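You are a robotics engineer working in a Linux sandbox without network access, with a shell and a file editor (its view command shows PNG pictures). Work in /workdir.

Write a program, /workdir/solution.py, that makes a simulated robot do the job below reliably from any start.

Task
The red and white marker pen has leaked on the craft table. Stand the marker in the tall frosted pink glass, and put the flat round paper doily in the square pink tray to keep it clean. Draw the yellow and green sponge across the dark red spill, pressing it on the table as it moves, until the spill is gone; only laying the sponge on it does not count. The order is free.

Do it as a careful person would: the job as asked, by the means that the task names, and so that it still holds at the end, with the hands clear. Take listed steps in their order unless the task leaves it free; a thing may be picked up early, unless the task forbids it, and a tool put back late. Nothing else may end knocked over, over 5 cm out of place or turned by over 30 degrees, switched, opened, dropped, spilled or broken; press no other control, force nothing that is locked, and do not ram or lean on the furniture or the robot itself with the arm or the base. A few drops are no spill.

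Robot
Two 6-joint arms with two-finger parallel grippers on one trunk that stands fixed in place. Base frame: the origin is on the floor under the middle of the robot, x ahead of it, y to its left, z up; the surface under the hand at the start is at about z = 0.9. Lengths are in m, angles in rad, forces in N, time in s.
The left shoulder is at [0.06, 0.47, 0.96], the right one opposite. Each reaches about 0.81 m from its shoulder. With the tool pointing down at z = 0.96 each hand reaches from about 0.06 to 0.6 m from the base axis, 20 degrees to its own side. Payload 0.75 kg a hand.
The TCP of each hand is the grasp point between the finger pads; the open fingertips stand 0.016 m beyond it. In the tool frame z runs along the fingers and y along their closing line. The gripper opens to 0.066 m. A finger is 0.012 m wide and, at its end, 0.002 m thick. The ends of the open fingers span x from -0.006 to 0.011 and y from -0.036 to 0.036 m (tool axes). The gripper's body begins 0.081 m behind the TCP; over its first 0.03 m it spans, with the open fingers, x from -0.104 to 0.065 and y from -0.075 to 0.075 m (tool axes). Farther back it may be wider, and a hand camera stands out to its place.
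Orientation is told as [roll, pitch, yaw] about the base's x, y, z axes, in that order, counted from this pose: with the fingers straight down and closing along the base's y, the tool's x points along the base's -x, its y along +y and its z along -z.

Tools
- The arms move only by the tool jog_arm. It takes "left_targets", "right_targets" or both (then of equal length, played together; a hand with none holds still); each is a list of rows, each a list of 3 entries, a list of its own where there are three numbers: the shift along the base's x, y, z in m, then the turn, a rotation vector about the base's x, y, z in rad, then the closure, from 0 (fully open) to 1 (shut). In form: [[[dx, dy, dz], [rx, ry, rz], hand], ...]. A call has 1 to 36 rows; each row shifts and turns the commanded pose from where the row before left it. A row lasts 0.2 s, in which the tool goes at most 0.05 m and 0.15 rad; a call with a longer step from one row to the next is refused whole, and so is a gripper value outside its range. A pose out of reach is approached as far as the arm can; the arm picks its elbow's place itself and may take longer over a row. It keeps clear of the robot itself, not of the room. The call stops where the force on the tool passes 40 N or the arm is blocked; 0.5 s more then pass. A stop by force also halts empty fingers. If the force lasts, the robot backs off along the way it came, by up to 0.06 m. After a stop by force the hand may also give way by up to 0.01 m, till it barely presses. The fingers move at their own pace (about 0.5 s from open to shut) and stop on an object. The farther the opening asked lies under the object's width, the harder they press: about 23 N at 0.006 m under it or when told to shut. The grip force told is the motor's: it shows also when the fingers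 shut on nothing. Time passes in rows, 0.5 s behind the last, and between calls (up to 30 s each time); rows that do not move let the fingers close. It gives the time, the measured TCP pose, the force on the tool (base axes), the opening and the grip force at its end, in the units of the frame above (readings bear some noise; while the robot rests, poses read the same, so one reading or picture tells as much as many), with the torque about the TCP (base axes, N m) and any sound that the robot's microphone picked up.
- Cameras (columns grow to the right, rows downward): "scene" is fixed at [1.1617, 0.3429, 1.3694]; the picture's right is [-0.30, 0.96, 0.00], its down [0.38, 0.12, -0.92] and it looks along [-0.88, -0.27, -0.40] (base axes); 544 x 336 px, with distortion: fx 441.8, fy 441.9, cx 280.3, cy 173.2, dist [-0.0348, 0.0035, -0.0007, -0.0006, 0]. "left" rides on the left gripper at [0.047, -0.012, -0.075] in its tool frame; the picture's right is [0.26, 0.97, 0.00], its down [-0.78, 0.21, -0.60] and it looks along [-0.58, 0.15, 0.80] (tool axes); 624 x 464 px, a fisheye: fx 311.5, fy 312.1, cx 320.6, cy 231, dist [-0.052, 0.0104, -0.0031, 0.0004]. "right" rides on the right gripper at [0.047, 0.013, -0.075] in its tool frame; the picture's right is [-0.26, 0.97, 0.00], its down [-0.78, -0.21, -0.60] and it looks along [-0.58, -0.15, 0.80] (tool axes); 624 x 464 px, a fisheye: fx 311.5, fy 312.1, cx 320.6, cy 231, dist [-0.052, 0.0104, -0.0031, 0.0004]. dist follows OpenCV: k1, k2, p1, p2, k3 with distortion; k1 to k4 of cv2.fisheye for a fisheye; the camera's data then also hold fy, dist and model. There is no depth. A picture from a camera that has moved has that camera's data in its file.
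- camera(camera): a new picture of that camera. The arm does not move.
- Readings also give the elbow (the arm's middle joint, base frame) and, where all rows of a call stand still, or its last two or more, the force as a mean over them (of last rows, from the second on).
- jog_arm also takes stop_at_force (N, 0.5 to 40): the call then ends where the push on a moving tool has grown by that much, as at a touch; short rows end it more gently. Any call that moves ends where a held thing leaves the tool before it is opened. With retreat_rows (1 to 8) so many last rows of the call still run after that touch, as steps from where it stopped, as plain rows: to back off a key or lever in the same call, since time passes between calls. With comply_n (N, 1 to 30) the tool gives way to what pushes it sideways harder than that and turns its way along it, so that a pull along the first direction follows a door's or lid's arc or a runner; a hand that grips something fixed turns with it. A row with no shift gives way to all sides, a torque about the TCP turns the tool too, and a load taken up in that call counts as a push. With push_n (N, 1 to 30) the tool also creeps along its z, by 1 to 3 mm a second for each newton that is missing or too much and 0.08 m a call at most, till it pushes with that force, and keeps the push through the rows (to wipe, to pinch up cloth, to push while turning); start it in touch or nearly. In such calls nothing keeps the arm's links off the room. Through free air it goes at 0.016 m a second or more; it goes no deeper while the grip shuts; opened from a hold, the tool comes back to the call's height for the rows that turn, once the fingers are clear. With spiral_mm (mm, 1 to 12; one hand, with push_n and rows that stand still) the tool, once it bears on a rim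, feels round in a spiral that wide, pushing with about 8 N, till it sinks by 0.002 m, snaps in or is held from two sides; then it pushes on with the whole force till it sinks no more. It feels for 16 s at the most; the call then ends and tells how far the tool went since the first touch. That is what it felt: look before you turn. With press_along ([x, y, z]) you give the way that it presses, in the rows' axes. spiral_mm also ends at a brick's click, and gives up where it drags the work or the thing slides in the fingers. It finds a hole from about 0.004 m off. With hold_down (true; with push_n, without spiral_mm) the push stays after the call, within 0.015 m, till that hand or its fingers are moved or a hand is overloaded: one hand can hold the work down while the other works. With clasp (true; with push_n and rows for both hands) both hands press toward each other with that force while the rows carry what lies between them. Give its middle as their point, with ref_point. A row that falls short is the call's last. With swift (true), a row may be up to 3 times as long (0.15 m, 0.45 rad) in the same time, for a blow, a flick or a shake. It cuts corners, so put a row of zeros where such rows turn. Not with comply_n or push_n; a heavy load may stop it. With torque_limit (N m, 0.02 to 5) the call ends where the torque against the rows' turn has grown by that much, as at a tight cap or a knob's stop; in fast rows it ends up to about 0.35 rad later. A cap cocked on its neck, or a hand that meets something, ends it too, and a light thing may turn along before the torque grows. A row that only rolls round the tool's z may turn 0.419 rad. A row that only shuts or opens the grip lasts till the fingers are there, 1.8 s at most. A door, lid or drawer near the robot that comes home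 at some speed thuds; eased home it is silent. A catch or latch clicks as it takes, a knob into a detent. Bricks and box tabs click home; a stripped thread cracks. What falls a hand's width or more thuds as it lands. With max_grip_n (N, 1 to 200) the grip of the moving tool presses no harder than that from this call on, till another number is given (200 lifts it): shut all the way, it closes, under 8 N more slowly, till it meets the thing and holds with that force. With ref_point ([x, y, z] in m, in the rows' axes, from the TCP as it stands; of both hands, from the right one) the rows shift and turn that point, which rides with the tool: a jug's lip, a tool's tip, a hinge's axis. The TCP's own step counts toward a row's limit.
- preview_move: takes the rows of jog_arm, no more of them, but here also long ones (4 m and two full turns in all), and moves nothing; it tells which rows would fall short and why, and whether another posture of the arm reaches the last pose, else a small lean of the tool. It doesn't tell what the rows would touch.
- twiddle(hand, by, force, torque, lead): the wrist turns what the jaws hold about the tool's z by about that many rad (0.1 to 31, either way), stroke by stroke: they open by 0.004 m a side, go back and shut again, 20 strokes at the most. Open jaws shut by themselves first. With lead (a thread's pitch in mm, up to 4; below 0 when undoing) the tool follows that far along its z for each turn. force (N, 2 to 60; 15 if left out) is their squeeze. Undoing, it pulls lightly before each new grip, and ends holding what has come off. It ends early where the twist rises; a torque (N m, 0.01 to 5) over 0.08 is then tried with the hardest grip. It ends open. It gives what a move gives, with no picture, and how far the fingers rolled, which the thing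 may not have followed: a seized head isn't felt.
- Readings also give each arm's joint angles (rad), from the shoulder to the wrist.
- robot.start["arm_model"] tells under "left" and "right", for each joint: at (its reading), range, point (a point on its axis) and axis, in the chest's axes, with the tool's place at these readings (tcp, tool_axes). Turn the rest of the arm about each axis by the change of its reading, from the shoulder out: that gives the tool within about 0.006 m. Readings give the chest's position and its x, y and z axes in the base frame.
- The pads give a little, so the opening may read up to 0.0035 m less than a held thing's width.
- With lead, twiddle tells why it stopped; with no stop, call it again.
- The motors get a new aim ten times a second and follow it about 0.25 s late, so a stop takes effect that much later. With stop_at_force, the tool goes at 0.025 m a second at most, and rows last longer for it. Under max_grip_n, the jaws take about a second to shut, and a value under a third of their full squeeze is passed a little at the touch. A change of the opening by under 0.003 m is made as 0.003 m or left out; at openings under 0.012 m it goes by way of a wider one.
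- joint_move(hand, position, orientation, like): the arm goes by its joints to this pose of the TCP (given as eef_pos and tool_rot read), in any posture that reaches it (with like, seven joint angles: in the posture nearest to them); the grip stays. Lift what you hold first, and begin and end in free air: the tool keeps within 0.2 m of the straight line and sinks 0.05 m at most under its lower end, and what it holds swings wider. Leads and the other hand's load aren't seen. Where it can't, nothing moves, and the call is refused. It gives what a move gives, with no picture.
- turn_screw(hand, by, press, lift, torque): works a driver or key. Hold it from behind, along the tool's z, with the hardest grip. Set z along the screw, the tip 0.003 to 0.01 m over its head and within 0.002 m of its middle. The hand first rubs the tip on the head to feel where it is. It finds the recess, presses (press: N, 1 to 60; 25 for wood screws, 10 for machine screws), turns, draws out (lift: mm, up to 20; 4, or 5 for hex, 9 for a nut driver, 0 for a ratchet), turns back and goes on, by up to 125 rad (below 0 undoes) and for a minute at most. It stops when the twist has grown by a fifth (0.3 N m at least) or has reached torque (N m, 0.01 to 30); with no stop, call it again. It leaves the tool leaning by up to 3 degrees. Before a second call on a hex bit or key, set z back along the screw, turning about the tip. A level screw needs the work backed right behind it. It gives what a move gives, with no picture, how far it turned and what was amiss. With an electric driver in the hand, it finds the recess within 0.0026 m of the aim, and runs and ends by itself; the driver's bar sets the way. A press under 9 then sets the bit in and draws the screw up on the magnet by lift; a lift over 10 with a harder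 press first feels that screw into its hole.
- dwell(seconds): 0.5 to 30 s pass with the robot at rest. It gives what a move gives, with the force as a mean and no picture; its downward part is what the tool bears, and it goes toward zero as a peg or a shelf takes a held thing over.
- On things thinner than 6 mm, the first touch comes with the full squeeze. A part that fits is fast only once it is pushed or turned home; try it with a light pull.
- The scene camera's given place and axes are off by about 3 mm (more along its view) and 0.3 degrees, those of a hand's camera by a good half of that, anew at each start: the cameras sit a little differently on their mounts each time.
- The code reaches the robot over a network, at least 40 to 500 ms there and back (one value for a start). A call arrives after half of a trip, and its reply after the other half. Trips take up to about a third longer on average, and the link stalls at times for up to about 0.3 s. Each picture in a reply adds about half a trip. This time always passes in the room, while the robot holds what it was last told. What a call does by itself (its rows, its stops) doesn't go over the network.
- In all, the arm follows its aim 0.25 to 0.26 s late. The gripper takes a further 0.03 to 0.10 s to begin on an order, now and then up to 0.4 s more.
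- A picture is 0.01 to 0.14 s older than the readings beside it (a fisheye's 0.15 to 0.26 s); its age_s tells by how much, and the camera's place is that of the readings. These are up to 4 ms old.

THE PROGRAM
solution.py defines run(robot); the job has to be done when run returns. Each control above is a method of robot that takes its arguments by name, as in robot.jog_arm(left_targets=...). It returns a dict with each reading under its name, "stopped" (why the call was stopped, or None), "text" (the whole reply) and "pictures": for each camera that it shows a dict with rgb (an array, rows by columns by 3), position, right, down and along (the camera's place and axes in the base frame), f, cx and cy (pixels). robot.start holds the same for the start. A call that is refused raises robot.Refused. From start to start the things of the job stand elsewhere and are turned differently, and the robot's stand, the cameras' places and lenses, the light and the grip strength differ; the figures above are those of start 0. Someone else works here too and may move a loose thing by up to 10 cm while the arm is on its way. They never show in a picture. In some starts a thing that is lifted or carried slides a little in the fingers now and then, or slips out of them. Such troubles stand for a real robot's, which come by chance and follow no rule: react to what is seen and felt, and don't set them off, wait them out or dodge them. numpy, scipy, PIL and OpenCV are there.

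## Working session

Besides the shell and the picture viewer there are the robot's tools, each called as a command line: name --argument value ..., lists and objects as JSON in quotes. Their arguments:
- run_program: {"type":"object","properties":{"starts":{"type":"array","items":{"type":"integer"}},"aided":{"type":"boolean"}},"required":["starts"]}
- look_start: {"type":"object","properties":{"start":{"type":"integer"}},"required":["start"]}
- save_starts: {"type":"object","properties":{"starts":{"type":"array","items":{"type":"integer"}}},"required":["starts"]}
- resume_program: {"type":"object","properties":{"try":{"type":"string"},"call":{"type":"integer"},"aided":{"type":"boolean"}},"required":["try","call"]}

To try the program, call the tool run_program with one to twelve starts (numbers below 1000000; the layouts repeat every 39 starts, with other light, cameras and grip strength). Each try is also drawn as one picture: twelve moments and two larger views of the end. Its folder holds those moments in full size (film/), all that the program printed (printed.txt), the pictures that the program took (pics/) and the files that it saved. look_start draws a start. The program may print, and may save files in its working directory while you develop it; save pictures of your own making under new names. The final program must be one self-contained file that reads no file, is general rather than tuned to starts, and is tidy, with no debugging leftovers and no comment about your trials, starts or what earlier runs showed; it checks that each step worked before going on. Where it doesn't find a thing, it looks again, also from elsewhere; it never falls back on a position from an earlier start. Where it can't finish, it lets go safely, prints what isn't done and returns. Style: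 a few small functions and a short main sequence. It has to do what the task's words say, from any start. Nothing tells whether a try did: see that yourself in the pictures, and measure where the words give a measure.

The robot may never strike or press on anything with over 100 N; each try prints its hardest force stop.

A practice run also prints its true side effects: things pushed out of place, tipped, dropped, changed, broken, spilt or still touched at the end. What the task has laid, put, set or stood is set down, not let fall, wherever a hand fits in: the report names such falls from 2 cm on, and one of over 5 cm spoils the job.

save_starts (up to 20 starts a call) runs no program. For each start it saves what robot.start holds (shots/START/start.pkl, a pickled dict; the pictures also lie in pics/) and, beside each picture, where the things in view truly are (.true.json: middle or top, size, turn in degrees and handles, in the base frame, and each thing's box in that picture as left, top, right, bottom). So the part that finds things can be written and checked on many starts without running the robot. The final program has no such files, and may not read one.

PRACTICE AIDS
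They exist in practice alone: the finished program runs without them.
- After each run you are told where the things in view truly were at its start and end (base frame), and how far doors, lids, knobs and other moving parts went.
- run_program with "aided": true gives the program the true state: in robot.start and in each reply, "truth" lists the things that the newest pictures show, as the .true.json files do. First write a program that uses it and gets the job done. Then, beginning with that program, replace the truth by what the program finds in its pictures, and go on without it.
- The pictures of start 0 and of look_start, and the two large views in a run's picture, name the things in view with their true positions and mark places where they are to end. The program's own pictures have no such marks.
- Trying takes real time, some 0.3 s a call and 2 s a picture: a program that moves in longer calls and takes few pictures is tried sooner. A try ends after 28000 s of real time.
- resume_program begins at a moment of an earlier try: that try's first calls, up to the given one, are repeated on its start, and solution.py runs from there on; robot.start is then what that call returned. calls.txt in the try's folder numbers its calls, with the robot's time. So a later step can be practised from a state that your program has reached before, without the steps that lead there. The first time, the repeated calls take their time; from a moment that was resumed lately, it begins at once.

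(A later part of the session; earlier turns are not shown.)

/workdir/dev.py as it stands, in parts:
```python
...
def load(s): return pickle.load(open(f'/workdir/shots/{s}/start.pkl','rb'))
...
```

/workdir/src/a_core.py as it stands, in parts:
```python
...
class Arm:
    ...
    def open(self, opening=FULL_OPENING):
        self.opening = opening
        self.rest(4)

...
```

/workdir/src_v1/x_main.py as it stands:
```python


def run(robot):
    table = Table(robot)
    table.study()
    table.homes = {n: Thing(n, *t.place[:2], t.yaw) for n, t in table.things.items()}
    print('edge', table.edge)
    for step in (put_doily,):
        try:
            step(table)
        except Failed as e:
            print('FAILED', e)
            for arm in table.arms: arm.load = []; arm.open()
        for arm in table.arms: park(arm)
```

```bash
cd /workdir; cat src/b_find.py src/c_plan.py
```

```text
# ---------------------------------------------------------------- finding things

def ramp(value, low, high):
    return np.clip((value - low) / (high - low), 0, 1)


def colours(rgb):
    """How much each pixel belongs to each kind of surface, from 0 to 1."""
    smooth = cv2.GaussianBlur(rgb.astype(np.float32), (0, 0), 0.8) + 5
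    red, yellow = np.log(smooth[..., 0] / smooth[..., 1]), np.log(smooth[..., 1] / smooth[..., 2])
    lit = ramp(smooth[..., 0], 80, 120)
    wood = ramp(yellow - red, 0.05, 0.17) * ramp(red, -0.15, -0.05) * lit
    inky = ramp(yellow - 0.5 * red, -0.14, -0.06)
    return {"wood": wood,
            "green": ramp(red, -0.05, -0.25) * ramp(yellow, 0.08, 0.2),
            "red": ramp(red, 0.3, 0.55) * (1 - inky),
            "ink": ramp(red, 0.3, 0.42) * inky * ramp(smooth[..., 1], 150, 120),
            "pink": ramp(red, 0.08, 0.2) * ramp(yellow - red, 0.05, -0.03) * lit,
            "pale": ramp(red, 0.32, 0.2) * ramp(red, -0.15, -0.05) * ramp(yellow - red, 0.17, 0.05) * lit}


def evidence(views, kind, points):
    """Whether the pictures show that kind of surface at these points: 1 yes, -1 no, 0 not seen."""
    total, weights = 0.0, 0.02
    for view in views:
        if view.colours is None:
            view.colours = colours(view.rgb)
        sight = view.pose()[0] - points
        steep = np.clip(sight[..., 2] / np.linalg.norm(sight, axis=2), 0, 1)
        weight = view.sample(view.free, points) * steep ** 3
        total, weights = total + weight * (2 * view.sample(view.colours[kind], points) - 1), weights + weight
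    return total / weights


def line(start, end, count=8):
    return np.linspace(start, end, count)


def ring(radius, count=24):
    return radius * np.array([toward(a)[:2] for a in np.linspace(0, 2 * np.pi, count, endpoint=False)])


def box(half_length, half_width):
    """Points on the straight sides of a rectangle."""
    half = np.concatenate([line((-0.7 * half_length, half_width), (0.7 * half_length, half_width), 6),
                           line((half_length, -0.7 * half_width), (half_length, 0.7 * half_width), 6)])
    return np.concatenate([half, -half])


# What each thing looks like: (kind of surface, height over the table, weight, points in its own axes).
LOOKS = {
    "marker": [("red", 0.009, 1.5, line((0.03, 0), (0.064, 0))), ("pale", 0.009, 1, line((-0.05, 0), (0.018, 0))),
               ("red", 0.009, 0.3, line((-0.064, 0), (-0.061, 0), 2)),
               ("wood", 0.009, -1, box(0.065, 0.006)), ("wood", 0.009, 1.5, box(0.071, 0.012))],
    "sponge": [("green", 0.029, 1, box(0.042, 0.027)), ("green", 0.029, 0.5, box(0.025, 0.012)),
               ("green", 0.029, -1, box(0.048, 0.033))],
    "tray": [("pink", 0.021, 1, box(0.096, 0.096)), ("wood", 0.021, -0.5, box(0.096, 0.096)),
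             ("pink", 0.021, -1, box(0.104, 0.104)), ("wood", 0.004, -0.5, box(0.05, 0.05))],
    "doily": [("pale", 0, 1, ring(0.077, 36)), ("pale", 0, 0.5, ring(0.045)), ("wood", 0, 1.5, ring(0.087, 36))],
    "glass": [part for z, radius in ((0.005, 0.019), (0.04, 0.021), (0.08, 0.024), (0.115, 0.026), (0.115, 0.026))
              for part in (("pale", z, 1, ring(radius - 0.003)), ("pale", z, -0.7, ring(radius + 0.003)))],
    "standing marker": [("red", 0.138, 1, ring(0.004))],
}
SIZES = {"marker": (0.068, 0.009, 0.018, 0.005), "sponge": (0.045, 0.03, 0.032, 0.005),
         "tray": (0.1, 0.1, 0.022, 0.015), "doily": (0.085, 0.085, 0.001, 0.085),
         "glass": (0.026, 0.026, 0.115, 0.026), "standing marker": (0.015, 0.015, 0.142, 0.015)}
SYMMETRY = {"marker": 2 * np.pi, "sponge": np.pi, "tray": np.pi / 2}
WORKSPACE = np.array([0.2, -0.62]), np.array([0.66, 0.56])


class Thing:
    """A thing's pose; fit is the share of its looks that was found, agreement that share of what was in view."""

    def __init__(self, name, place, yaw=0.0, fit=1.0, agreement=1.0):
        self.name, self.place, self.yaw, self.fit, self.agreement = name, at_height(place, TABLE), yaw, fit, agreement

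    def local(self, points):
        return (np.asarray(points) - self.place) @ turn(0, 0, self.yaw)

    def gap(self, points):
        """The distance of points from this thing, taken as an upright box with round corners."""
        half_length, half_width, height, corner = SIZES[self.name]
        local = self.local(points)
        beyond = np.abs(local[..., :2]) - (half_length - corner, half_width - corner)
        aside = np.linalg.norm(np.maximum(beyond, 0), axis=-1) + np.minimum(beyond.max(axis=-1), 0) - corner
        above = local[..., 2] - height
        return np.where(above > 0, np.hypot(np.maximum(aside, 0), above), aside)

    def footprint(self):
        points = grid(self.place - 0.14, self.place + 0.14, 0.005).reshape(-1, 3)
        return points[self.gap(points) < 0]

    def is_near(self, other, distance, angle):
        return np.linalg.norm(self.place - other.place) < distance and abs(self.yaw - other.yaw) < angle


def match(name, views, low, high, covers=(), yaw=0.0, any_yaw=True):
    """The pose in this area, turned as little as may be from this yaw, at which a thing's looks best fit."""
    pitch, corner, layers = 0.002, np.array(low[:2]) - 0.14, {}
    for kind, z in {part[:2] for part in LOOKS[name]}:
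        points = grid(corner, np.array(high[:2]) + 0.14, pitch, TABLE + z)
        layers[kind, z] = evidence(views, kind, points)
        for cover in covers:
            layers[kind, z][cover.gap(points) < 0.004] = 0
    parts = [(cv2.GaussianBlur(layers[kind, z], (0, 0), 1), weight, points) for kind, z, weight, points in LOOKS[name]]
    seen = [(np.abs(layers[kind, z]), abs(weight), points) for kind, z, weight, points in LOOKS[name]]

    def scores(parts, spots, yaw):
        total = 0
        for layer, weight, points in parts:
            where = (spots[:, None] + points @ turn(0, 0, yaw)[:2, :2].T - corner) / pitch
            total += weight * ndimage.map_coordinates(layer, where.T, order=1).mean(axis=0)
        return total / sum(abs(weight) for _, weight, _ in parts)

    sweep = SYMMETRY.get(name, 0) * any_yaw
    spots = grid(low, np.array(high) + 0.001, 0.005)[..., :2].reshape(-1, 2)
    yaws = yaw + np.arange(-sweep / 2, sweep / 2 + 0.01, 0.13)
    for step, yaw_step in ((0.0015, 0.03), (0.0004, 0.008), (0, 0)):
        fits = np.array([scores(parts, spots, yaw) for yaw in yaws])
        which, where = np.unravel_index(fits.argmax(), fits.shape)
        spot, yaw = spots[where], yaws[which]
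        spots = spot + step * np.mgrid[-4:5, -4:5].reshape(2, -1).T
        yaws = yaw + yaw_step * np.arange(-4, 5) * (name in SYMMETRY)
    return Thing(name, spot, yaw, fits.max(), fits.max() / max(scores(seen, spot[None], yaw)[0], 0.15))


def ink_spots(views, low, high, covers):
    """The points of the table top in this area that are stained."""
    points = grid(low, high, 0.002)
    stained = evidence(views, "ink", points) > 0
    for cover in covers:
        stained &= cover.gap(points) > 0.015
    labels, count = ndimage.label(ndimage.binary_opening(stained))
    return sorted((points[labels == label] for label in range(1, count + 1)), key=len, reverse=True)


def clutter(views, low, high, known):
    """The points in this area that are not bare table, leaving out the known things."""
    points = grid(low, high, 0.005)
    taken = ndimage.binary_opening(evidence(views, "wood", points) < -0.3)
    for thing in known:
        taken &= thing.gap(points) > 0.02
    return points[taken]


def near_edge(views, y):
    """The x at which the table begins."""
    points = grid((0.17, y - 0.25), (0.38, y + 0.25), 0.001)
    wood = ndimage.gaussian_filter1d(evidence(views, "wood", points).mean(axis=1), 2, order=1, mode="nearest")
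    return points[wood.argmax(), 0, 0]


# ---------------------------------------------------------------- getting about

SURE = {"marker": 0.5, "sponge": 0.5, "tray": 0.45, "doily": 0.3, "glass": 0.25}
COVERS = {"doily": ("tray", "sponge"), "glass": ("tray",)}

# A pose for the hand, the offset that it comes from, and how well it suits.
Option = namedtuple("Option", "position axes offset liking")


def bulk(arm, position, axes, load=()):
    """Balls (middles, radii) that fill the hand, its load and the forearm at this pose; the fingers come first."""
    hand = [(0.002, sign * (arm.width() / 2 + y), z, radius) for y, z, radius in
            ((0.002, 0.01, 0.008), (0.012, -0.025, 0.016), (0.02, -0.06, 0.024)) for sign in (-1, 1)]
    hand += [(0, -0.055, -0.096, 0.022), (0, 0.055, -0.096, 0.022), (0.042, 0, -0.096, 0.028), (-0.08, 0, -0.1, 0.028),
             (-0.03, 0, -0.105, 0.032), (0, 0, -0.15, 0.045), (0, 0, -HAND, 0.045), *load]
    hand, q = np.array(hand), inverse(arm.side, position, axes)
    elbow = shoulder(arm.side) + UPPER_ARM * turn(0, 0, q[0]) @ turn(0, q[1] + ELBOW_BEND, 0) @ UP
    forearm = np.linspace(position - HAND * axes[:, 2], elbow, 5)
    return np.concatenate([position + hand[:, :3] @ axes.T, forearm]), np.r_[hand[:, 3], [0.04] * 5]


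def carried(position, axes, thing, goal):
    """Where a hand that grips the thing at this pose is when the thing has come to the goal."""
    spin = turn(0, 0, goal.yaw - thing.yaw)
    return goal.place + spin @ (position - thing.place), spin @ axes


class Table:
    """The two arms, and what they have seen on the table."""

    def __init__(self, robot):
        self.left, self.right = self.arms = [Arm(robot, side) for side in SIDES]
        self.things, self.homes = {}, {}  # where the things are, and where they were when first touched
        self.edge = self.spill = self.clutter = None

    def survey(self, lower=0.0):
        for arm in self.arms:
            arm.park()
        return [view for arm in self.arms if not arm.held for view in survey(arm, lower)]

    def study(self):
        """Calibrate the arms and find everything."""
        views = self.survey()
        if calibrate(self.arms, views) > 1:
            views += self.survey(0.02)
            if calibrate(self.arms, views) > 1:
                raise Failed("the arms could not be calibrated")
        for name in ("marker", "sponge", "tray", "glass", "doily"):
            self.things[name] = match(name, views, *WORKSPACE, self.covers(name))
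        self.edge = near_edge(views, self.things["doily"].place[1])
        self.clutter = clutter(views, (self.edge + 0.015, -0.75), (0.8, 0.75), self.others())
        spots = ink_spots(views, (self.edge + 0.02, -0.5), (0.65, 0.5), self.others("glass", "doily"))
        if not spots:
            raise Failed("the spill was not found")
        self.spill = spots[0]

    def nearer_arm(self, point):
        return self.left if point[1] > 0 else self.right

    def covers(self, name):
        return [self.things[other] for other in COVERS.get(name, ())]

    def others(self, *names):
        return [thing for name, thing in self.things.items() if name not in names]

    def room(self, arm, poses, ignored=None, load=()):
        """The least gap that the arm leaves to the table and the things on it at these poses."""
        middles, radii = (np.array(part) for part in zip(*(bulk(arm, *pose, load) for pose in poses)))
        gaps = [np.min(thing.gap(middles) - radii) for thing in self.others("doily", arm.held, ignored)]
        ground = np.where(middles[..., 0] + radii > self.edge, TABLE, PLATFORM)
        return min(*gaps, np.min((middles[..., 2] - radii - ground)[:, 6:]))

    def travel(self, arm, position, axes, lowest=1.08):
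        """With the other arm out of the way, go up, across as low as there is room for, and down to a pose."""
        (self.left if arm is self.right else self.right).park()
        start, first = arm.pose()
        turns = np.linspace(inverse(arm.side, start, first), inverse(arm.side, position, axes), 15)
        for z in np.arange(lowest, 1.25, 0.02):
            ends = [at_height(end, max(end[2], z)) for end in (start, position)]
            way = [(spot, forward(arm.side, q)[1]) for spot, q in zip(np.linspace(*ends, 15), turns)]
            if self.room(arm, way, load=arm.load) > 0.025:
                break
        if ends[0][2] > start[2] + 0.005:
            arm.move(ends[0] + 0.015 * UP, first)
        arm.move(ends[1], axes)
        if ends[1][2] > position[2]:
            arm.move(position, axes)

    def looks(self, arm, point):
        """Pictures that show this point past the fingers, each from another side."""
        radial = bearing(point - shoulder(arm.side))
        for aside, least in ((0.0, -0.2), (0.8, 0.1), (-0.8, 0.1)):
            for lean, distance in itertools.product(np.arange(least, 0.8, 0.1), (0.3, 0.27, 0.33)):
                axes = attitude(radial + aside, lean)
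                position = point - axes @ (0.047 - 0.2 * distance, 0, distance - 0.075)
                if ease(arm.side, position, axes) > 0.1 and position[2] > 1.08:
                    self.travel(arm, position, axes)
                    yield arm.look()
                    break

    def refit(self, name, views, reach):
        """Find the thing in these pictures near its last place; tells whether it shows there."""
        last = self.things[name]
        thing = match(name, views, last.place - reach, last.place + reach, self.covers(name), last.yaw)
        dev("fit", thing, len(views))
        if thing.fit > SURE[name]:
            self.things[name] = thing
        return thing.fit > SURE[name]

    def find(self, arm, name, least=1):
        """Look for the thing where it was, from several sides if need be, and then on the whole table."""
        for again in (False, True):
            if again:
                self.things[name] = match(name, self.survey(), *WORKSPACE, self.covers(name), self.things[name].yaw)
            views = []
            for view in self.looks(arm, self.things[name].place + UP * SIZES[name][2] / 2):
                views.append(view)
                if len(views) >= least and self.refit(name, views, 0.13):
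                    return self.things[name]
        raise Failed(f"the {name} was not found")

    def confirm(self, name, view):
        """Whether a close look shows the thing, or the part of it that is in view, where it was."""
        last = self.things[name]
        if self.refit(name, [view], 0.03):
            return self.things[name].is_near(last, 0.02, 0.15)
        part = match(name, [view], last.place, last.place, self.covers(name), last.yaw, any_yaw=False)
        dev("part", part, 1)
        return part.agreement > 0.45

    def rate(self, arm, options, ignored=None):
        """The worth of the option that suits, is easy to reach and leaves room on the way in; and that option."""
        def worth(position, axes, offset, liking):
            slack = min(ease(arm.side, position, axes), ease(arm.side, position + offset, axes))
            way = [(position + step, axes) for step in (0 * offset, offset / 2, offset, offset + 0.05 * UP)]
            room = self.room(arm, way, ignored) if slack > 0 else 0
            return liking + min(slack, 0.25) + 20 * min(room, 0.025) if room > 0.004 else -np.inf

        return max([(-np.inf, None)] + [(worth(*option), option) for option in options], key=lambda entry: entry[0])

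    def best(self, arm, options, ignored=None):
        worth, option = self.rate(arm, options, ignored)
        if not option:
            raise Failed(f"the {arm.side} hand has no way to get there")
        dev("best", round(worth, 2), option.position, option.axes[:, 2].round(2))
        return option

    def free_place(self, name, suits):
        """The nearest place for this thing that suits and lies on bare table."""
        thing = self.things[name]
        for distance, angle in itertools.product(np.arange(0.02, 0.3, 0.015), np.arange(16) * np.pi / 8):
            goal = Thing(name, thing.place + distance * toward(angle), thing.yaw)
            if (goal.place[0] > self.edge + SIZES[name][0] and goal.gap(self.clutter).min() > 0.005
                    and all(other.gap(goal.footprint()).min() > 0.02 for other in self.others(name, "doily"))
                    and suits(goal)):
                return goal
        raise Failed(f"there is no free place for the {name}")

    def approach(self, arm, name, options):
        """Stop short of the best of the thing's options, following it if it has been moved; returns that pose."""
        for _ in range(4):
            thing = self.things[name]
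            position, axes, offset, _ = self.best(arm, options(thing), name)
            self.travel(arm, position + offset, axes)
            if self.confirm(name, arm.look()):
                return carried(position, axes, thing, self.things[name])
            self.find(arm, name)
        raise Failed(f"the {name} was not where it had been seen")

    def let_go(self, arm, opening=FULL_OPENING):
        """Open the fingers, and note where the thing they held has got to."""
        if arm.held:
            (start, first), (position, axes), thing = arm.source, arm.pose(), self.things[arm.held]
            spin = axes @ first.T
            turned = bearing(thing.local(thing.place + spin @ toward(thing.yaw)))
            self.things[arm.held] = Thing(arm.held, position + spin @ (thing.place - start), thing.yaw + turned)
        arm.held, arm.load = None, []
        arm.open(opening)

    def clear_hands(self):
        """Put back whatever a hand still holds, and take the arms away."""
        for arm in self.arms:
            if arm.held and arm.holding():
                self.travel(arm, arm.source[0] + 0.03 * UP, arm.source[1], lowest=0.96)
                arm.settle(*arm.source, within=0.005, step=0.01)
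            if not arm.parked:
                self.let_go(arm, min(arm.width() + 0.025, FULL_OPENING))
                if arm.pose()[0][2] < 1.06:
                    arm.shift(-0.06 * arm.pose()[1][:, 2])
                arm.open()
                arm.park()
```

```bash
cd /workdir; cat src/d_steps.py src/e_doily.py src/x_main.py
```

```text
# ---------------------------------------------------------------- picking up and setting down

OPENINGS = {"marker": (0.045, 0), "sponge": (FULL_OPENING, 0.042), "tray": (0.035, 0)}  # before and in the grip
LEANS = (0.15, 0.3, 0.45, 0.6, 0.75)


def marker_grips(marker, behind=0.0):
    """Grips so far behind the marker's middle, leaning toward either end."""
    for end, askew, lean in itertools.product((0, 1), (0, -0.12, 0.12, -0.25, 0.25), np.arange(0.15, 0.9, 0.1)):
        axes = attitude(marker.yaw + end * np.pi + askew, lean)
        position = marker.place - behind * toward(marker.yaw + end * np.pi) - axes @ (0.003, 0, FINGERTIP - 0.008)
        position[2] = TABLE + 0.003 - (axes @ (0.011, 0, FINGERTIP))[2]
        yield Option(position, axes, -0.06 * axes[:, 2], -0.05 * end - 1.2 * abs(askew) - 0.4 * abs(lean - 0.45))


def sponge_grips(sponge, leans=LEANS):
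    """Grips across the sponge's width."""
    for end, askew, lean in itertools.product((0, 1), (0, -0.1, 0.1), leans):
        axes = attitude(sponge.yaw + end * np.pi + askew, lean)
        position = sponge.place + 0.022 * UP - axes @ (0.003, 0, FINGERTIP - 0.009)
        yield Option(position, axes, -0.06 * axes[:, 2], -3 * abs(askew) - 0.1 * lean)


def tray_grips(tray, doily):
    """Pinches on a wall, best on the doily's side: lifted there, the tray does not drag the doily along."""
    for side, along, lean in itertools.product(range(4), (-1, 1), (0.0, 0.15, 0.3, 0.45)):
        out = tray.yaw + side * np.pi / 2
        axes = attitude(out + along * np.pi / 2, lean)
        position = tray.place + 0.096 * toward(out) + 0.008 * UP - axes @ (0.011, 0, FINGERTIP)
        facing = toward(out) @ toward(bearing(doily.place - tray.place))
        yield Option(position, axes, 0.07 * UP, min(facing, 0.6) - 0.2 * lean)


def pick(table, arm, name, grips):
    """Close the fingers on a thing, by the best of its grips."""
    table.find(arm, name)
    arm.open(OPENINGS[name][0])
    position, axes = table.approach(arm, name, grips)
    arm.settle(position + 0.025 * UP, axes, within=0.002)
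    arm.settle(position, axes, step=0.01)
    thing, (half_length, half_width, height, _) = table.things[name], SIZES[name]
    table.homes.setdefault(name, thing)
    spine = line(half_width - half_length, half_length - half_width, 11)[:, None] * toward(thing.yaw)
    arm.take(name, OPENINGS[name][1], thing.place + height / 2 * UP + spine, min(half_width, 0.03))


def set_down(table, arm, goal):
    position, axes = carried(*arm.source, table.things[arm.held], goal)
    if arm.held == "tray":
        arm.settle(arm.source[0] + 0.014 * UP, within=0.004, step=0.01)
    else:
        table.travel(arm, position + 0.03 * UP, axes, lowest=0.96)
    arm.settle(position + 0.014 * UP, axes, within=0.004, step=0.015)
    arm.settle(position, axes, step=0.01)
    table.let_go(arm, OPENINGS[arm.held][0])
    arm.shift(0.07 * UP)
    arm.open()


def move_thing(table, name, goal):
    """Set a thing at another place, with the arm that does it best."""
    def grips(arm, thing):
        options = {"marker": marker_grips(thing), "sponge": sponge_grips(thing),
                   "tray": tray_grips(thing, table.things["doily"])}[name]
        return [grip for grip in options if ease(arm.side, *carried(grip.position, grip.axes, thing, goal)) > 0]

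    arm = max(table.arms, key=lambda each: table.rate(each, grips(each, table.things[name]), name)[0])
    pick(table, arm, name, lambda thing: grips(arm, thing))
    set_down(table, arm, goal)
    if not table.find(arm, name).is_near(goal, 0.03, 0.35):
        raise Failed(f"the {name} did not stay where it was set")


def bring_in_reach(table, arm, name, grips):
    """Move a thing a little if this arm cannot well take it by such a grip where it lies."""
    if table.rate(arm, grips(table.things[name]), name)[0] < 0.25:
        move_thing(table, name, table.free_place(name, lambda goal: table.rate(arm, grips(goal), name)[0] > 0.5))


def bring_home(table, name):
    """Put a thing that has been handled back where it was."""
    if name in table.homes:
        thing = table.find(table.nearer_arm(table.things[name].place), name)
        if not thing.is_near(table.homes[name], 0.03, 0.35):
            move_thing(table, name, table.homes[name])


# ---------------------------------------------------------------- the marker

PEN_HALF, PEN_GRIP = 0.0675, 0.054  # from the pen's middle to its ends, and to where it is gripped
GLASS_TOP, GLASS_FLOOR = TABLE + 0.115, TABLE + 0.009

# A held pen in the tool's axes: its free end, and the way from the fingers to that end.
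Pen = namedtuple("Pen", "tip way")


def end_grips(marker):
    return marker_grips(marker, PEN_GRIP)


def pen_in_hand(table, arm):
    """See by its two red ends how the pen sits in the fingers, in which it may have swung or slid."""
    view, marker, (start, first), (position, axes) = arm.look(), table.things["marker"], arm.source, arm.pose()
    capward = -np.sign(marker.local(start)[0])
    along = first.T @ toward(bearing(np.cross(first[:, 1], UP)))
    pivot = first.T @ (marker.place + 0.009 * UP - PEN_GRIP * capward * toward(marker.yaw) - start) * (1, 0, 1)
    redness = np.maximum(*(colours(view.rgb)[kind] for kind in ("red", "ink")))
    marks = np.arange(-0.0665, 0.085, 0.002)
    red = ((capward * marks > 0.024) | (capward * marks < -0.059)) & (marks < PEN_HALF)
    weights = np.r_[np.where(red, 1.0, -0.5), 4, -4]
    fits = []
    for tilt, slide in itertools.product(np.arange(-0.6, 1.3, 0.01), np.arange(-0.014, 0.02, 0.001)):
        way = turn(0, tilt, 0) @ along
        facing = np.cross((0, 1, 0), way)
        facing *= np.sign(facing @ (view.mount[0] - pivot))
        middle = pivot + (PEN_GRIP + slide) * way
        points = np.concatenate([middle + marks[:, None] * way + 0.007 * facing,
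                                 middle - PEN_HALF * way - np.outer((0.006, 0.012), facing)])
        seen = 2 * view.sample(redness, (position + points @ axes.T)[None])[0] - 1
        fits.append((seen @ weights / np.abs(weights).sum(), Pen(middle + PEN_HALF * way, way), tilt, slide))
    fit, pen, tilt, slide = max(fits, key=lambda entry: entry[0])
    dev("pen", round(fit, 2), round(tilt, 2), round(slide, 3), "mid", position + axes @ (pen.tip - PEN_HALF * pen.way), (axes @ pen.way).round(2), dev_truth("marker"))
    if fit < 0.6:
        raise Failed("the marker is not seen in the hand")
    arm.load = [(*(pen.tip - back * pen.way), 0.012) for back in line(0.007, 0.128, 11)]
    return pen


def upright(heading, pen):
    """Tool axes at which the held pen points straight down."""
    return attitude(heading, np.arctan2(pen.way[2], -pen.way[0]) - np.pi / 2)


def insertions(glass, pen):
    """Poses with the pen in the glass; on the way in, the glass shows in the gap between the fingers."""
    for heading in np.arange(0, 2 * np.pi, 0.2):
        axes = upright(heading, pen)
        position = at_height(glass.place, GLASS_FLOOR + 0.006) - axes @ pen.tip
        offset = 0.125 * UP + 0.04 * axes[:, 1] - 0.04 * toward(heading)
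        yield Option(position, axes, offset, min(ease("right", position + offset, axes), 0.4))


def hang_over_glass(table, arm):
    """Bring the held pen upright over the glass; returns the pose at which it is in."""
    pen = pen_in_hand(table, arm)
    _, axes = table.approach(arm, "glass", lambda glass: insertions(glass, pen))
    heading, mouth = bearing(np.cross(axes[:, 1], UP)), at_height(table.things["glass"].place, GLASS_TOP + 0.015)
    for _ in range(4):
        aimed, axes = pen, upright(heading, pen)
        if ease(arm.side, mouth - axes @ pen.tip, axes) < -0.05:
            break
        arm.settle(mouth - axes @ pen.tip, axes, within=0.002)
        pen = pen_in_hand(table, arm)
        if np.linalg.norm(pen.tip - aimed.tip) < 0.004:
            return at_height(mouth, GLASS_FLOOR + 0.006) - axes @ pen.tip, axes
        arm.shift(0.03 * UP)
    raise Failed("the marker does not hold still in the fingers")


def marker_stands(table, arm):
    """Whether the marker's red end shows just above the glass, from two sides."""
    place = table.things["glass"].place
    views = list(itertools.islice(table.looks(arm, place + 0.08 * UP), 2))
    top = match("standing marker", views, place - 0.015, place + 0.015)
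    dev("top", top, len(views))
    if top.fit > 0.4:
        table.things["marker"] = top
    return top.fit > 0.4


def stand_marker(table):
    arm = table.right
    if table.things["glass"].gap(table.things["marker"].place) < 0.06 and marker_stands(table, arm):
        return
    bring_in_reach(table, arm, "marker", end_grips)
    table.find(arm, "glass", least=2)
    pick(table, arm, "marker", end_grips)
    arm.shift(0.06 * UP)
    position, axes = hang_over_glass(table, arm)
    position[2] = max(position[2], GLASS_TOP + 0.018)
    arm.settle(position + 0.06 * UP, axes, within=0.004)
    arm.settle(position, axes, within=0.004)
    table.let_go(arm, 0.04)
    arm.shift(-0.05 * axes[:, 2] + 0.03 * UP)
    arm.shift(0.06 * UP)
    arm.open()
    if not marker_stands(table, arm):
        raise Failed("the marker does not stand in the glass")


# ---------------------------------------------------------------- the spill

def stroke(table, arm, far, near):
    """Draw the held sponge, pressed on the table, from one point to the other."""
    (start, first), sponge = arm.source, table.things["sponge"]
    radial = sponge.yaw + bearing(far - shoulder(arm.side)) - bearing(np.cross(first[:, 1], UP))
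    options = [Option(*carried(start, first, sponge, Thing("sponge", near, radial + askew)), far - near,
                      -0.1 * abs(askew)) for askew in line(-0.75, 0.75, 7)]
    end, axes, offset, _ = table.best(arm, options)
    table.travel(arm, end + offset + 0.025 * UP, axes, lowest=0.96)
    for position in np.linspace(end + offset, end, int(np.linalg.norm(offset) / 0.03) + 2):
        arm.move(position - 0.007 * UP, axes, step=0.012)
    arm.shift(0.05 * UP)


def stains(table, arm):
    """The points round the spill's place that show ink from two sides."""
    low, high = table.spill.min(axis=0), table.spill.max(axis=0)
    views = list(itertools.islice(table.looks(arm, (low + high) / 2), 2))
    spots = ink_spots(views, low - 0.05, high + 0.05, table.others("glass", "doily"))
    dev("stains", [(len(s), s.mean(axis=0)[:2].round(3).tolist()) for s in spots])
    return np.concatenate([np.zeros((0, 3)), *spots])


def wipe(table, arm, ink):
    """Draw the sponge over these points in overlapping lanes, and set it down again."""
    low, high = ink.min(axis=0), ink.max(axis=0)
    middle, half = (low + high) / 2, np.maximum((high - low) / 2, (0.04, 0.015, 0))
    farthest = middle + (half[0], -SIDES[arm.side] * half[1], 0.03)
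    heading = bearing(farthest - shoulder(arm.side))
    leans = [lean for lean in LEANS if ease(arm.side, farthest, attitude(heading, lean)) > 0.15]
    bring_in_reach(table, arm, "sponge", lambda sponge: sponge_grips(sponge, leans))
    pick(table, arm, "sponge", lambda sponge: sponge_grips(sponge, leans))
    for y in np.linspace(0.015 - half[1], half[1] - 0.015, int(half[1] / 0.016) + 1):
        stroke(table, arm, middle + (half[0] - 0.005, y, 0), middle + (-half[0], y, 0))
    sponge, home = table.things["sponge"], table.homes["sponge"]
    set_down(table, arm, home if ease(arm.side, *carried(*arm.source, sponge, home)) > 0 else sponge)


def wipe_spill(table):
    arm = table.nearer_arm(table.spill.mean(axis=0))
    ink = stains(table, arm)
    if len(ink):
        wipe(table, arm, ink)
        if len(stains(table, arm)):
            raise Failed("some of the spill is left")


def tidy_up(table):
    bring_home(table, "tray")
    bring_home(table, "sponge")


# ---------------------------------------------------------------- the doily

DOILY_RADIUS = SIZES["doily"][0]
INSIDE_EDGE = 0.042  # how far from the table's edge the doily's middle is to lie for the pinch


def sideways(heading, pitch):
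    """Tool axes with the fingers one above the other, pointing to the heading and down by the pitch."""
    return attitude(heading, np.pi / 2 - pitch, np.pi / 2)


def edge_pinches(place, edge):
    """Pinches on the part of a doily at this place that hangs over the table's edge."""
    for heading in line(-0.5, 0.5, 11):
        axes = sideways(heading, 0.25)
        tips = place - toward(heading) * (place[0] - edge + 0.012 + 0.01 * abs(heading)) / np.cos(heading)
        position, offset = tips - FINGERTIP * axes[:, 2], -0.055 * toward(heading)
        if min(ease("left", position + step, axes) for step in (offset, 0.1 * UP)) > 0.1:
            yield Option(position, axes, offset, -0.3 * abs(heading))


def doily_route(table):
    """Points on a way from the doily to the table's edge: one that needs little cleared away, and is short."""
    doily, home = table.things["doily"], table.homes.get("tray", table.things["tray"])

    def worth(way):
        gaps = {name: thing.gap(way).min() - DOILY_RADIUS for name, thing in table.things.items()}
        return (min(gaps["glass"], gaps["marker"], 0.03), min(home.gap(way[-1]) - DOILY_RADIUS, 0.015),
                int(gaps["sponge"] > 0.012) + int(gaps["tray"] > 0.012), -np.linalg.norm(way[-1] - way[0]))

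    ends = [np.array([table.edge + INSIDE_EDGE, y, TABLE]) for y in np.arange(-0.15, 0.3, 0.01)]
    return max((np.linspace(doily.place, end, 12) for end in ends if any(edge_pinches(end, table.edge))), key=worth)


def doily_presses(doily, goal):
    """Poses with the fingertips on the doily's middle, from which they can slide it to the goal."""
    radial = bearing((doily.place + goal) / 2 - shoulder("left"))
    for askew, lean in itertools.product((0, -0.5, 0.5), (0.0, 0.15, 0.3, 0.45, 0.6)):
        axes = attitude(radial + askew, lean)
        position = doily.place - axes @ (0.011, 0, FINGERTIP)
        if ease("left", position + goal - doily.place, axes) > 0.1:
            yield Option(position, axes, -0.06 * axes[:, 2], -0.3 * lean - 0.1 * abs(askew))


def slide_doily(table, goal):
    arm, planned = table.left, table.things["doily"]
    position, axes = table.approach(arm, "doily", lambda doily: doily_presses(doily, goal))
    doily = table.things["doily"]
    if doily.is_near(planned, 0.02, 1):
        arm.open(0)
        arm.settle(position + 0.006 * UP, axes)
        arm.shift(-0.017 * UP, step=0.005)
        for _ in range(2):
            arm.shift(at_height(position + goal - doily.place - arm.pose()[0], 0), step=0.012)
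        arm.shift(0.07 * UP)
        arm.open()
        table.things["doily"] = Thing("doily", goal)


def doily_to_edge(table):
    """Clear a way and slide the doily along it, until it hangs over the table's edge."""
    for _ in range(6):
        doily = table.find(table.left, "doily")
        if doily.place[0] < table.edge + INSIDE_EDGE + 0.012 and any(edge_pinches(doily.place, table.edge)):
            return
        table.find(table.left, "tray")
        route = doily_route(table)
        dev("route", route[-1])
        for name in ("sponge", "tray"):
            if table.things[name].gap(route).min() < DOILY_RADIUS + 0.004:
                move_thing(table, name, table.free_place(name, lambda goal: goal.gap(route).min() > DOILY_RADIUS + 0.015))
                break
        else:
            slide_doily(table, route[-1])
    raise Failed("the doily could not be slid to the table's edge")


def pick_doily(table, arm):
    """Pinch the overhanging doily; returns how far its middle lies beyond the fingertips."""
    doily = table.find(arm, "doily")
    arm.open(0.045)
    position, axes, offset, _ = table.best(arm, edge_pinches(doily.place, table.edge))
    table.travel(arm, position + offset + 0.05 * UP, axes)
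    arm.settle(position + offset, axes, within=0.004)
    arm.settle(position, axes, step=0.012)
    ahead = np.linalg.norm((doily.place - position - FINGERTIP * axes[:, 2])[:2])
    disc = np.concatenate([ring(radius, count) for radius, count in ((0.08, 40), (0.055, 20), (0.03, 10))])
    arm.take("doily", 0, position + (FINGERTIP + ahead) * axes[:, 2] + disc @ axes[:, ::2].T, 0.007)
    arm.shift(0.07 * UP - 0.3 * offset)
    return ahead


def layings(tray, ahead):
    """Poses at which the held doily slopes down onto the middle of the tray."""
    for askew in np.arange(0.15, 2.2, 0.15):
        heading = bearing(tray.place - shoulder("left")) + askew
        axes = sideways(heading, 0.7)
        position = tray.place - ahead * toward(heading) + 0.022 * UP - FINGERTIP * axes[:, 2]
        yield Option(position, axes, 0.13 * UP, -0.1 * abs(askew - 1.1))


def lay_doily(table, arm, ahead):
    position, axes = table.approach(arm, "tray", lambda tray: layings(tray, ahead))
    arm.settle(position + 0.07 * UP, axes, within=0.005)
    arm.settle(position, axes, step=0.01)
    if not arm.holding():
        raise Failed("the doily has slipped out of the fingers")
    table.let_go(arm, 0.02)
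    arm.shift(-0.045 * toward(bearing(axes[:, 2])) + 0.025 * UP, step=0.008)
    arm.shift(0.08 * UP)
    arm.open()


def doily_in_tray(table):
    tray = table.find(table.left, "tray", least=2)
    dev("doily", dev_doily())
    return True


def put_doily(table):
    doily_to_edge(table)
    bring_home(table, "tray")
    lay_doily(table, table.left, pick_doily(table, table.left))
    if not doily_in_tray(table):
        raise Failed("the doily does not lie in the tray")


# ---------------------------------------------------------------- the job

def attempt(table, step, what, tries=4):
    """Do a step, clearing the hands and trying again when it fails; tells whether it is done."""
    for _ in range(tries):
        try:
            step(table)
            return True
        except (Failed, table.left.robot.Refused) as trouble:
            print(f"Could not {what}: {trouble}")
        for _ in range(3):
            try:
                table.clear_hands()
                break
            except (Failed, table.left.robot.Refused) as trouble:
                print(f"Could not clear the hands: {trouble}")
    print(f"NOT DONE: {what}")
    return False


def run(robot):
    table = Table(robot)
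    if attempt(table, Table.study, "find the things on the table", tries=2):
        attempt(table, stand_marker, "stand the marker in the glass")
        attempt(table, put_doily, "put the doily in the tray")
        attempt(table, wipe_spill, "wipe up the spill")
        attempt(table, tidy_up, "put the tray and the sponge back")
        attempt(table, Table.clear_hands, "take the hands away")
```

```bash
cd /workdir; cat src/x_e1.py src/y_emb.py src/z_log.py emb.py lg.sh rg.sh pk.py; cut -c1-200 src/y_emb.py | head -3; ls runs
```

```text
def sp(): return np.array(TRUTH['sponge']['centre'])
def safe(f, *a, **k):
    try: f(*a, **k)
    except Failed as e: print('(stop)', end=' ')
def run(robot):
    table = embedded(robot); arm = table.right; ff = lambda: arm.reading['right_finger_force']
    for lean, tip, opening in ((0.15, 0.005, 0.066), (0.15, 0.005, 0.054), (0.45, 0.005, 0.054), (0.45, 0.005, 0.048), (0.45, 0.012, 0.054), (0.45, 0.012, 0.048), (0.15, 0.018, 0.054), (0.75, 0.005, 0.05), (0.45, 0.005, 0.04)):
        def grips(s):
            for end in (0, 1):
                axes = attitude(s.yaw + end * np.pi, lean)
                p = s.place - axes @ (0.003, 0, FINGERTIP - 0.009); p[2] = TABLE + tip - (axes @ (0.011, 0, FINGERTIP))[2]
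                yield Option(p, axes, -0.06 * axes[:, 2], 0)
        table.find(arm, "sponge")
        position, axes = table.approach(arm, "sponge", grips)
        s0 = sp()
        arm.settle(position + 0.03 * UP, axes, within=0.0015)
        safe(arm.settle, position, axes, step=0.01, within=0.002)
        print(f"lean {lean} tip {tip} op {opening}: straddle F {ff()} d {(sp() - s0).round(3)}", end=' ')
        safe(arm.open, opening); z0 = arm.pose()[0][2]
        print(f"| grip w {arm.width()} F {ff()} d {(sp() - s0).round(3)}", end=' ')
        safe(arm.shift, 0.05 * UP)
        print(f"| lifted F {ff()} slid {(sp() - s0)[2] - (arm.pose()[0][2] - z0):.3f}", end=' ')
        safe(arm.settle, position, axes, step=0.01)
        safe(arm.open)
        print(f"| open w {arm.width()} F {ff()}", end=' ')
        safe(arm.shift, 0.07 * UP)
        print(f"| after d {(sp() - s0).round(3)}")
        for k in range(4):
            if sp()[2] < 0.925: break
            safe(arm.settle, position + (0.0 + 0.006 * k) * UP, axes, step=0.01)
            safe(arm.open, 0.058 if k < 2 else 0.03); safe(arm.open); safe(arm.shift, 0.07 * UP)
            print(f"   retry {k} d {(sp() - s0).round(3)} w {arm.width()} F {ff()}")
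        if sp()[2] > 0.925: arm.look(); return


EMB = {311.5: ([[0.01281, -0.00199, 0.00445, -0.0008, 0.00555, -0.01036, -0.00056, 0.00039, 0.00062, -0.00119, -0.00013, -0.00015], [0.03364, 0.00306, -0.00474, -0.05986, -0.04197, -0.02804, -0.00068, -3e-05, -0.0002, -0.00106, -0.00152, -0.0002]], {'marker': ([0.5111, -0.2731, 0.9], 1.646), 'sponge': ([0.3546, -0.1723, 0.9], -1.493), 'tray': ([0.4385, 0.3081, 0.9], -0.777), 'glass': ([0.3696, -0.4304, 0.9], 0.0), 'doily': ([0.3846, 0.0542, 0.9], 0.0)})}
def embedded(robot):
    table = Table(robot); errors, things = EMB[round(robot.start["pictures"]["left"]["f"], 1)]
    for arm, e in zip(table.arms, errors): arm.errors = np.array(e)
    table.things = {k: Thing(k, v[0], v[1]) for k, v in things.items()}
    d = table.things["doily"].place; table.edge = d[0] - 0.15
    g = grid(d + (0.02, -0.22, 0), d + (0.15, -0.1, 0), 0.004).reshape(-1, 3); c = d + (0.085, -0.16, 0)
    table.spill = table.clutter = g[np.hypot((g - c)[:, 0] / 0.055, (g - c)[:, 1] / 0.039) < 1]
    for arm in table.arms: arm.park()
    return table


# ---- development logging (not part of the final program)
import pickle as _pk, time as _tm
np.set_printoptions(precision=4, suppress=True, linewidth=200)
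LOG = []; TRUTH = {}; SPY = []
class Spy:
    def __init__(s, robot):
        s.r = robot; s.start = robot.start; s.Refused = robot.Refused; s.n = 0; s.arms = []; s.calls = open('moves.txt', 'w'); s.note(robot.start); SPY.append(s)
    def note(s, r):
        for t in r.get('truth', []) or []:
            o = TRUTH.get(t['name'])
            if o and t['name'] in _NAMES.values() and np.linalg.norm(np.subtract(o['centre'], t['centre'])) > 0.008 and not any(_NAMES.get(a.held) == t['name'] for a in s.arms):
                print('   # MOVED', t['name'], o['centre'], t['centre'], o.get('yaw', ''), t.get('yaw', ''), file=s.calls)
            TRUTH[t['name']] = t
    def __getattr__(s, name):
        def call(**k):
            r = getattr(s.r, name)(**k); s.n += 1; s.note(r)
            if name == 'camera':
                pic = {a: b for a, b in r['pictures'][k['camera']].items() if a != 'rgb'}
                arm = [a for a in s.arms if a.side == k['camera']]
                LOG.append(dict(n=s.n, cam=k['camera'], pic=pic, truth=dict(TRUTH), reading={a: b for a, b in arm[0].reading.items() if a != 'pictures'} if arm else None,
                                errors=[a.errors.copy() for a in s.arms], load=list(arm[0].load) if arm else [], things={k: (t.name, t.place.copy(), t.yaw) for k, t in TABLES[0].things.items()}))
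                _pk.dump(LOG, open('log.pkl', 'wb'))
                print(s.n, 'camera', k['camera'], file=s.calls, flush=True)
            elif name == 'jog_arm':
                h = 'left' if 'left_targets' in k else 'right'
                a = [a for a in s.arms if a.side == h][0]; old = a.reading; a.reading = r; p, R = a.pose(); a.reading = old
                print(s.n, h[0], f"t={r['time_s']:.1f}", len(k[h + '_targets']), p, R[:, 2].round(2), 'F', r[h + '_contact_force'], 'w', r[h + '_grip_width'], r[h + '_finger_force'],
                      r['stopped'] or '', r.get('sound', ''), file=s.calls, flush=True)
            return r
        return call
_init = Arm.__init__
def _spy_init(self, robot, side):
    _init(self, robot, side)
    if isinstance(robot, Spy): robot.arms.append(self)
Arm.__init__ = _spy_init
TABLES = []
_tinit = Table.__init__
def _spy_tinit(self, robot): _tinit(self, robot); TABLES.append(self)
Table.__init__ = _spy_tinit
if 'run' in globals():
    _run = run
    def run(robot): _run(Spy(robot))
_NAMES = {'marker': 'marker pen', 'standing marker': 'marker pen', 'sponge': 'sponge', 'tray': 'doily tray', 'doily': 'flat paper doily', 'glass': 'frosted glass'}
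def dev_truth(name):
    t = TRUTH.get(_NAMES.get(name))
    return '' if not t else f"true {t['centre']} {t.get('yaw', '')} {t.get('tilt', '')}"
def dev_doily():
    d, t = TRUTH.get('flat paper doily'), TRUTH.get('doily tray')
    return '' if not d else f"{(np.array(d['centre']) - [*t['centre'][:2], 0.9]).round(3)} top {d['top_z']} open {d['lies_open']} z {[c[2] for c in d['own_corners']]}"
def dev(what, *a):
    if a and isinstance(a[0], Thing):
        t = a[0]; a = (t.name, *a[1:], f"fit {t.fit:.2f} agr {t.agreement:.2f}", t.place[:2].round(3), f"{np.degrees(t.yaw):.0f}", dev_truth(t.name))
    print('   #', what, *a, file=SPY[0].calls if SPY else None, flush=True)
"""write src/y_emb.py: calibrations and places of earlier runs, for experiments only"""
import pickle,glob,numpy as np,sys
out={}
for d in sorted(glob.glob('/workdir/runs/01[6-9]_*')):
    try: L=pickle.load(open(d+'/log.pkl','rb'))
    except Exception: continue
    if len(L)<17 or not L[16].get('things'): continue
    e=L[16]; key=tuple(np.round(L[0]['pic']['f'],1).ravel().tolist())
    out[key[0]]=([a.round(5).tolist() for a in e['errors']],{k:(v[1].round(4).tolist(),round(float(v[2]),3)) for k,v in e['things'].items()})
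open('/workdir/src/y_emb.py','w').write(f'''

EMB = {out}
def embedded(robot):
    table = Table(robot); errors, things = EMB[round(robot.start["pictures"]["left"]["f"], 1)]
    for arm, e in zip(table.arms, errors): arm.errors = np.array(e)
    table.things = {{k: Thing(k, v[0], v[1]) for k, v in things.items()}}
    d = table.things["doily"].place; table.edge = d[0] - 0.15
    g = grid(d + (0.02, -0.22, 0), d + (0.15, -0.1, 0), 0.004).reshape(-1, 3); c = d + (0.085, -0.16, 0)
    table.spill = table.clutter = g[np.hypot((g - c)[:, 0] / 0.055, (g - c)[:, 1] / 0.039) < 1]
    for arm in table.arms: arm.park()
    return table
''')
print(list(out))
#!/bin/bash
# lg.sh run pattern [head]
f=$(ls -d runs/$1 | tail -1)/moves.txt
grep -v "MOVED wooden" $f | grep -n -E "$2" | sed 's/the commanded pose is now the measured one//; s/  */ /g' | cut -c1-150 | head -${3:-30}
#!/bin/bash
f=$(ls -d runs/$1 | tail -1)/moves.txt
grep -v "MOVED wooden" $f | sed -n "$2p" | sed 's/the commanded pose is now the measured one//; s/  */ /g' | cut -c1-150
"""pk.py run ncols scale n1 n2 ... : pictures by my call numbers"""
import sys,glob,cv2,pickle,os,numpy as np
from dev import sheet
ims=[];lab=[]
n=int(sys.argv[1]); sc=float(sys.argv[2])
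for a in sys.argv[3:]:
    if 'start' in a:
        d=sorted(glob.glob(f'/workdir/runs/{a}'))[-1]; L=pickle.load(open(d+'/log.pkl','rb'))
        fs=sorted((f for f in glob.glob(d+'/pics/*.png') if not os.path.basename(f).startswith('000')),key=lambda f:int(os.path.basename(f).split('_')[0])); continue
    i=min(range(len(L)),key=lambda i:abs(L[i]['n']-int(a))); im=cv2.imread(fs[i])
    im=cv2.copyMakeBorder(im,0,464-im.shape[0],0,624-im.shape[1],0)
    ims.append(cv2.resize(im,None,fx=sc,fy=sc,interpolation=cv2.INTER_AREA)); lab.append(f"{os.path.basename(d)[9:]}:{L[i]['n']}")
sheet(ims,n,'/workdir/pics/v.png',lab,rgb=False)


EMB = {311.5: ([[0.01281, -0.00199, 0.00445, -0.0008, 0.00555, -0.01036, -0.00056, 0.00039, 0.00062, -0.00119, -0.00013, -0.00015], [0.03364, 0.00306, -0.00474, -0.05986, -0.04197, -0.02804, -0.00068,
003_start1
004_start1
005_start1
006_start1
007_start1
008_start20
008_start21
008_start31
009_start0
009_start22
010_start0
011_start0
011_start1
011_start12
011_start22
012_start0
012_start1
012_start12
012_start22
013_start10
013_start11
013_start13
013_start14
013_start2
013_start3
013_start4
013_start5
013_start6
013_start7
013_start8
013_start9
014_start0
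014_start6
015_start0
015_start7
016_start0
016_start22
016_start5
016_start7
017_start0
017_start7
```

```bash
cd /workdir; ls runs/017_start7 runs/016_start7 | head -30; cat runs/017_start7/printed.txt | cut -c1-250 | head; ls shots | wc -l; python3 - <<'E'
import pickle
for s in (0,5,7,22):
    d=pickle.load(open(f'shots/{s}/start.pkl','rb')); print(s,d['right_eef_pos'],d['left_eef_pos'],d['pictures']['left']['cx'],d['pictures']['scene']['position'])
L=pickle.load(open('runs/017_start7/log.pkl','rb'))
print(L[-1]['truth']['sponge']); print(L[-1]['truth'].keys())
E
```

```text
runs/016_start7:
calls.txt
film
film.png
log.pkl
moves.txt
pics
printed.txt
solution.py

runs/017_start7:
calls.txt
film
film.png
log.pkl
moves.txt
pics
printed.txt
solution.py
lean 0.15 tip 0.005 op 0.066: straddle F 0.0 d [0. 0. 0.] | grip w 0.066 F 0.1 d [0. 0. 0.] | lifted F 0.1 slid -0.031 | open w 0.066 F 0.1 | after d [ 0.001 -0.004  0.061]
   retry 0 d [-0.002 -0.002  0.063] w 0.066 F 0.7
   retry 1 d [-0.002 -0.002  0.065] w 0.0658 F 0.9
(stop)    retry 2 d [-0.001 -0.003  0.059] w 0.066 F 0.0
(stop)    retry 3 d [0.    0.002 0.05 ] w 0.066 F 0.1
40
0 [0.3433, -0.2397, 1.0954] [0.3966, 0.4699, 1.0894] 320.6 [1.1617 0.3429 1.3694]
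5 [0.3707, -0.3802, 1.124] [0.2876, 0.0418, 1.0937] 320.6 [ 0.883  -0.7402  1.2036]
7 [0.3457, -0.2762, 1.0963] [0.2887, 0.0303, 1.0933] 320.6 [1.1081 0.5657 1.3053]
22 [0.2936, -0.1987, 1.0954] [0.2865, 0.0467, 1.0948] 320.6 [1.1018 0.5259 1.3231]
{'name': 'sponge', 'centre': [0.348, -0.172, 0.968], 'corners': [[0.376, -0.218, 0.98], [0.379, -0.128, 0.98], [0.319, -0.126, 0.955], [0.316, -0.215, 0.955]], 'top_z': 0.984}
dict_keys(['marker pen', 'pink tumbler', 'flat paper doily', 'doily tray', 'sponge', 'frosted glass', 'hanging ribbon'])
```

```bash
cd /workdir; grep -v "MOVED wooden" runs/017_start7/moves.txt | sed 's/  */ /g' | cut -c1-140 | sed -n 8,45p; ls runs/017_start7/film | head -20; ls runs/017_start7/pics
```

```text
 # fit sponge 1 fit 0.75 agr 0.81 [ 0.355 -0.172] -85 true [0.348, -0.174, 0.916] 
 # best 0.75 [ 0.3548 -0.1738 0.9225] [ 0.01 -0.15 -0.99]
8 r t=15.3 18 [ 0.355 -0.1625 1.0778] [-0. -0.17 -0.99] F [7.6, 6.9, 6.8] w 0.066 0.1 
9 r t=16.7 3 [ 0.3525 -0.1654 0.9738] [-0. -0.17 -0.99] F [15.1, 14.7, 2.9] w 0.066 0.0 
10 r t=17.8 2 [ 0.3523 -0.1656 0.9726] [-0. -0.17 -0.99] F [14.1, 14.9, 3.5] w 0.066 0.1 
11 camera right
 # fit sponge 1 fit 0.60 agr 0.65 [ 0.353 -0.171] -86 true [0.348, -0.174, 0.916] 
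12 r t=19.4 2 [ 0.3522 -0.1724 0.9522] [ 0.01 -0.15 -0.99] F [13.1, 16.1, 1.2] w 0.066 0.0 
13 r t=21.0 3 [ 0.3541 -0.1736 0.934 ] [ 0.03 -0.13 -0.99] F [1.6, 2.3, 4.2] w 0.066 0.0 
14 r t=22.2 2 [ 0.3534 -0.1742 0.9239] [ 0.02 -0.14 -0.99] F [-4.2, -2.8, 2.1] w 0.066 0.0 
15 r t=23.8 4 [ 0.3534 -0.1743 0.9235] [ 0.01 -0.14 -0.99] F [-3.8, -2.9, 2.3] w 0.066 0.1 
16 r t=25.1 3 [ 0.3515 -0.1767 0.9547] [-0.02 -0.18 -0.98] F [-1.2, 0.1, -8.3] w 0.066 0.1 
17 r t=26.6 4 [ 0.3547 -0.172 0.933 ] [ 0.02 -0.13 -0.99] F [10.9, 13.5, 5.6] w 0.066 0.1 
18 r t=27.8 2 [ 0.3529 -0.1721 0.9291] [ 0.02 -0.13 -0.99] F [6.9, 8.1, 8.3] w 0.066 0.0 
19 r t=28.7 1 [ 0.3525 -0.1721 0.9286] [ 0.02 -0.13 -0.99] F [0.7, 2.0, 9.5] w 0.066 0.1 
20 r t=29.8 1 [ 0.3523 -0.1736 0.9189] [ 0.01 -0.16 -0.99] F [-5.6, -4.8, 1.4] w 0.066 0.1 
21 r t=30.7 1 [ 0.3522 -0.1753 0.9177] [ 0. -0.16 -0.99] F [-10.0, -9.7, -0.8] w 0.066 0.1 
22 r t=32.2 4 [ 0.3531 -0.1754 0.918 ] [ 0. -0.16 -0.99] F [-7.8, -6.8, -0.8] w 0.066 0.1 
 # MOVED sponge [0.347, -0.177, 0.924] [0.349, -0.178, 0.977] 
23 r t=33.8 4 [ 0.3543 -0.176 0.9715] [-0.02 -0.19 -0.98] F [-1.0, -1.1, -9.1] w 0.066 0.0 
 # MOVED sponge [0.349, -0.178, 0.977] [0.35, -0.176, 0.939] 
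24 r t=35.5 5 [ 0.3554 -0.1733 0.9336] [ 0.02 -0.13 -0.99] F [11.7, 11.7, 2.1] w 0.066 0.0 
25 r t=36.7 2 [ 0.3533 -0.1729 0.9301] [ 0.03 -0.13 -0.99] F [4.6, 2.3, 3.8] w 0.066 0.1 
26 r t=37.7 1 [ 0.3522 -0.173 0.9238] [ 0.02 -0.15 -0.99] F [-3.6, -5.9, 1.0] w 0.066 0.0 
27 r t=39.4 4 [ 0.3521 -0.1731 0.9234] [ 0.02 -0.15 -0.99] F [0.7, -0.3, 4.9] w 0.0569 2.1 
28 r t=41.1 4 [ 0.352 -0.1735 0.923 ] [ 0.02 -0.15 -0.99] F [-0.9, -1.4, 3.2] w 0.066 0.0 
 # MOVED sponge [0.347, -0.175, 0.927] [0.346, -0.176, 0.979] 
29 r t=42.7 4 [ 0.3513 -0.1745 0.9756] [-0.01 -0.18 -0.98] F [-1.3, -1.6, -9.9] w 0.066 0.7 
 # MOVED sponge [0.346, -0.176, 0.979] [0.348, -0.174, 0.945] 
30 r t=44.4 5 [ 0.3537 -0.1718 0.9408] [ 0.03 -0.13 -0.99] F [8.8, 10.0, 3.4] w 0.066 0.4 
31 r t=45.6 2 [ 0.3532 -0.1735 0.9369] [ 0.03 -0.13 -0.99] F [2.4, 3.0, 6.8] w 0.066 0.3 
 # MOVED sponge [0.348, -0.175, 0.941] [0.347, -0.176, 0.93] 
32 r t=46.5 1 [ 0.353 -0.1739 0.9265] [ 0.01 -0.15 -0.99] F [-4.4, -3.5, 0.9] w 0.066 0.1 
33 r t=48.3 4 [ 0.3525 -0.1742 0.9256] [ 0.01 -0.15 -0.99] F [0.8, 0.6, 3.2] w 0.0586 1.6 
34 r t=50.3 4 [ 0.3525 -0.1742 0.9254] [ 0.01 -0.15 -0.99] F [-5.2, -5.9, 0.8] w 0.0658 0.5 
 # MOVED sponge [0.347, -0.176, 0.929] [0.346, -0.176, 0.981] 
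35 r t=51.8 4 [ 0.3518 -0.1746 0.9775] [-0.02 -0.18 -0.98] F [-1.7, -1.6, -9.5] w 0.0658 0.9 
 # MOVED sponge [0.346, -0.176, 0.981] [0.349, -0.174, 0.947] 
00_0s.png
01_7s.png
02_15s.png
03_27s.png
04_32s.png
05_38s.png
06_43s.png
07_48s.png
08_54s.png
09_65s.png
10_71s.png
11_74s.png
000_left.json
000_left.png
000_right.json
000_right.png
000_scene.json
000_scene.png
008_right.json
008_right.png
013_right.json
013_right.png
063_right.json
063_right.png
```

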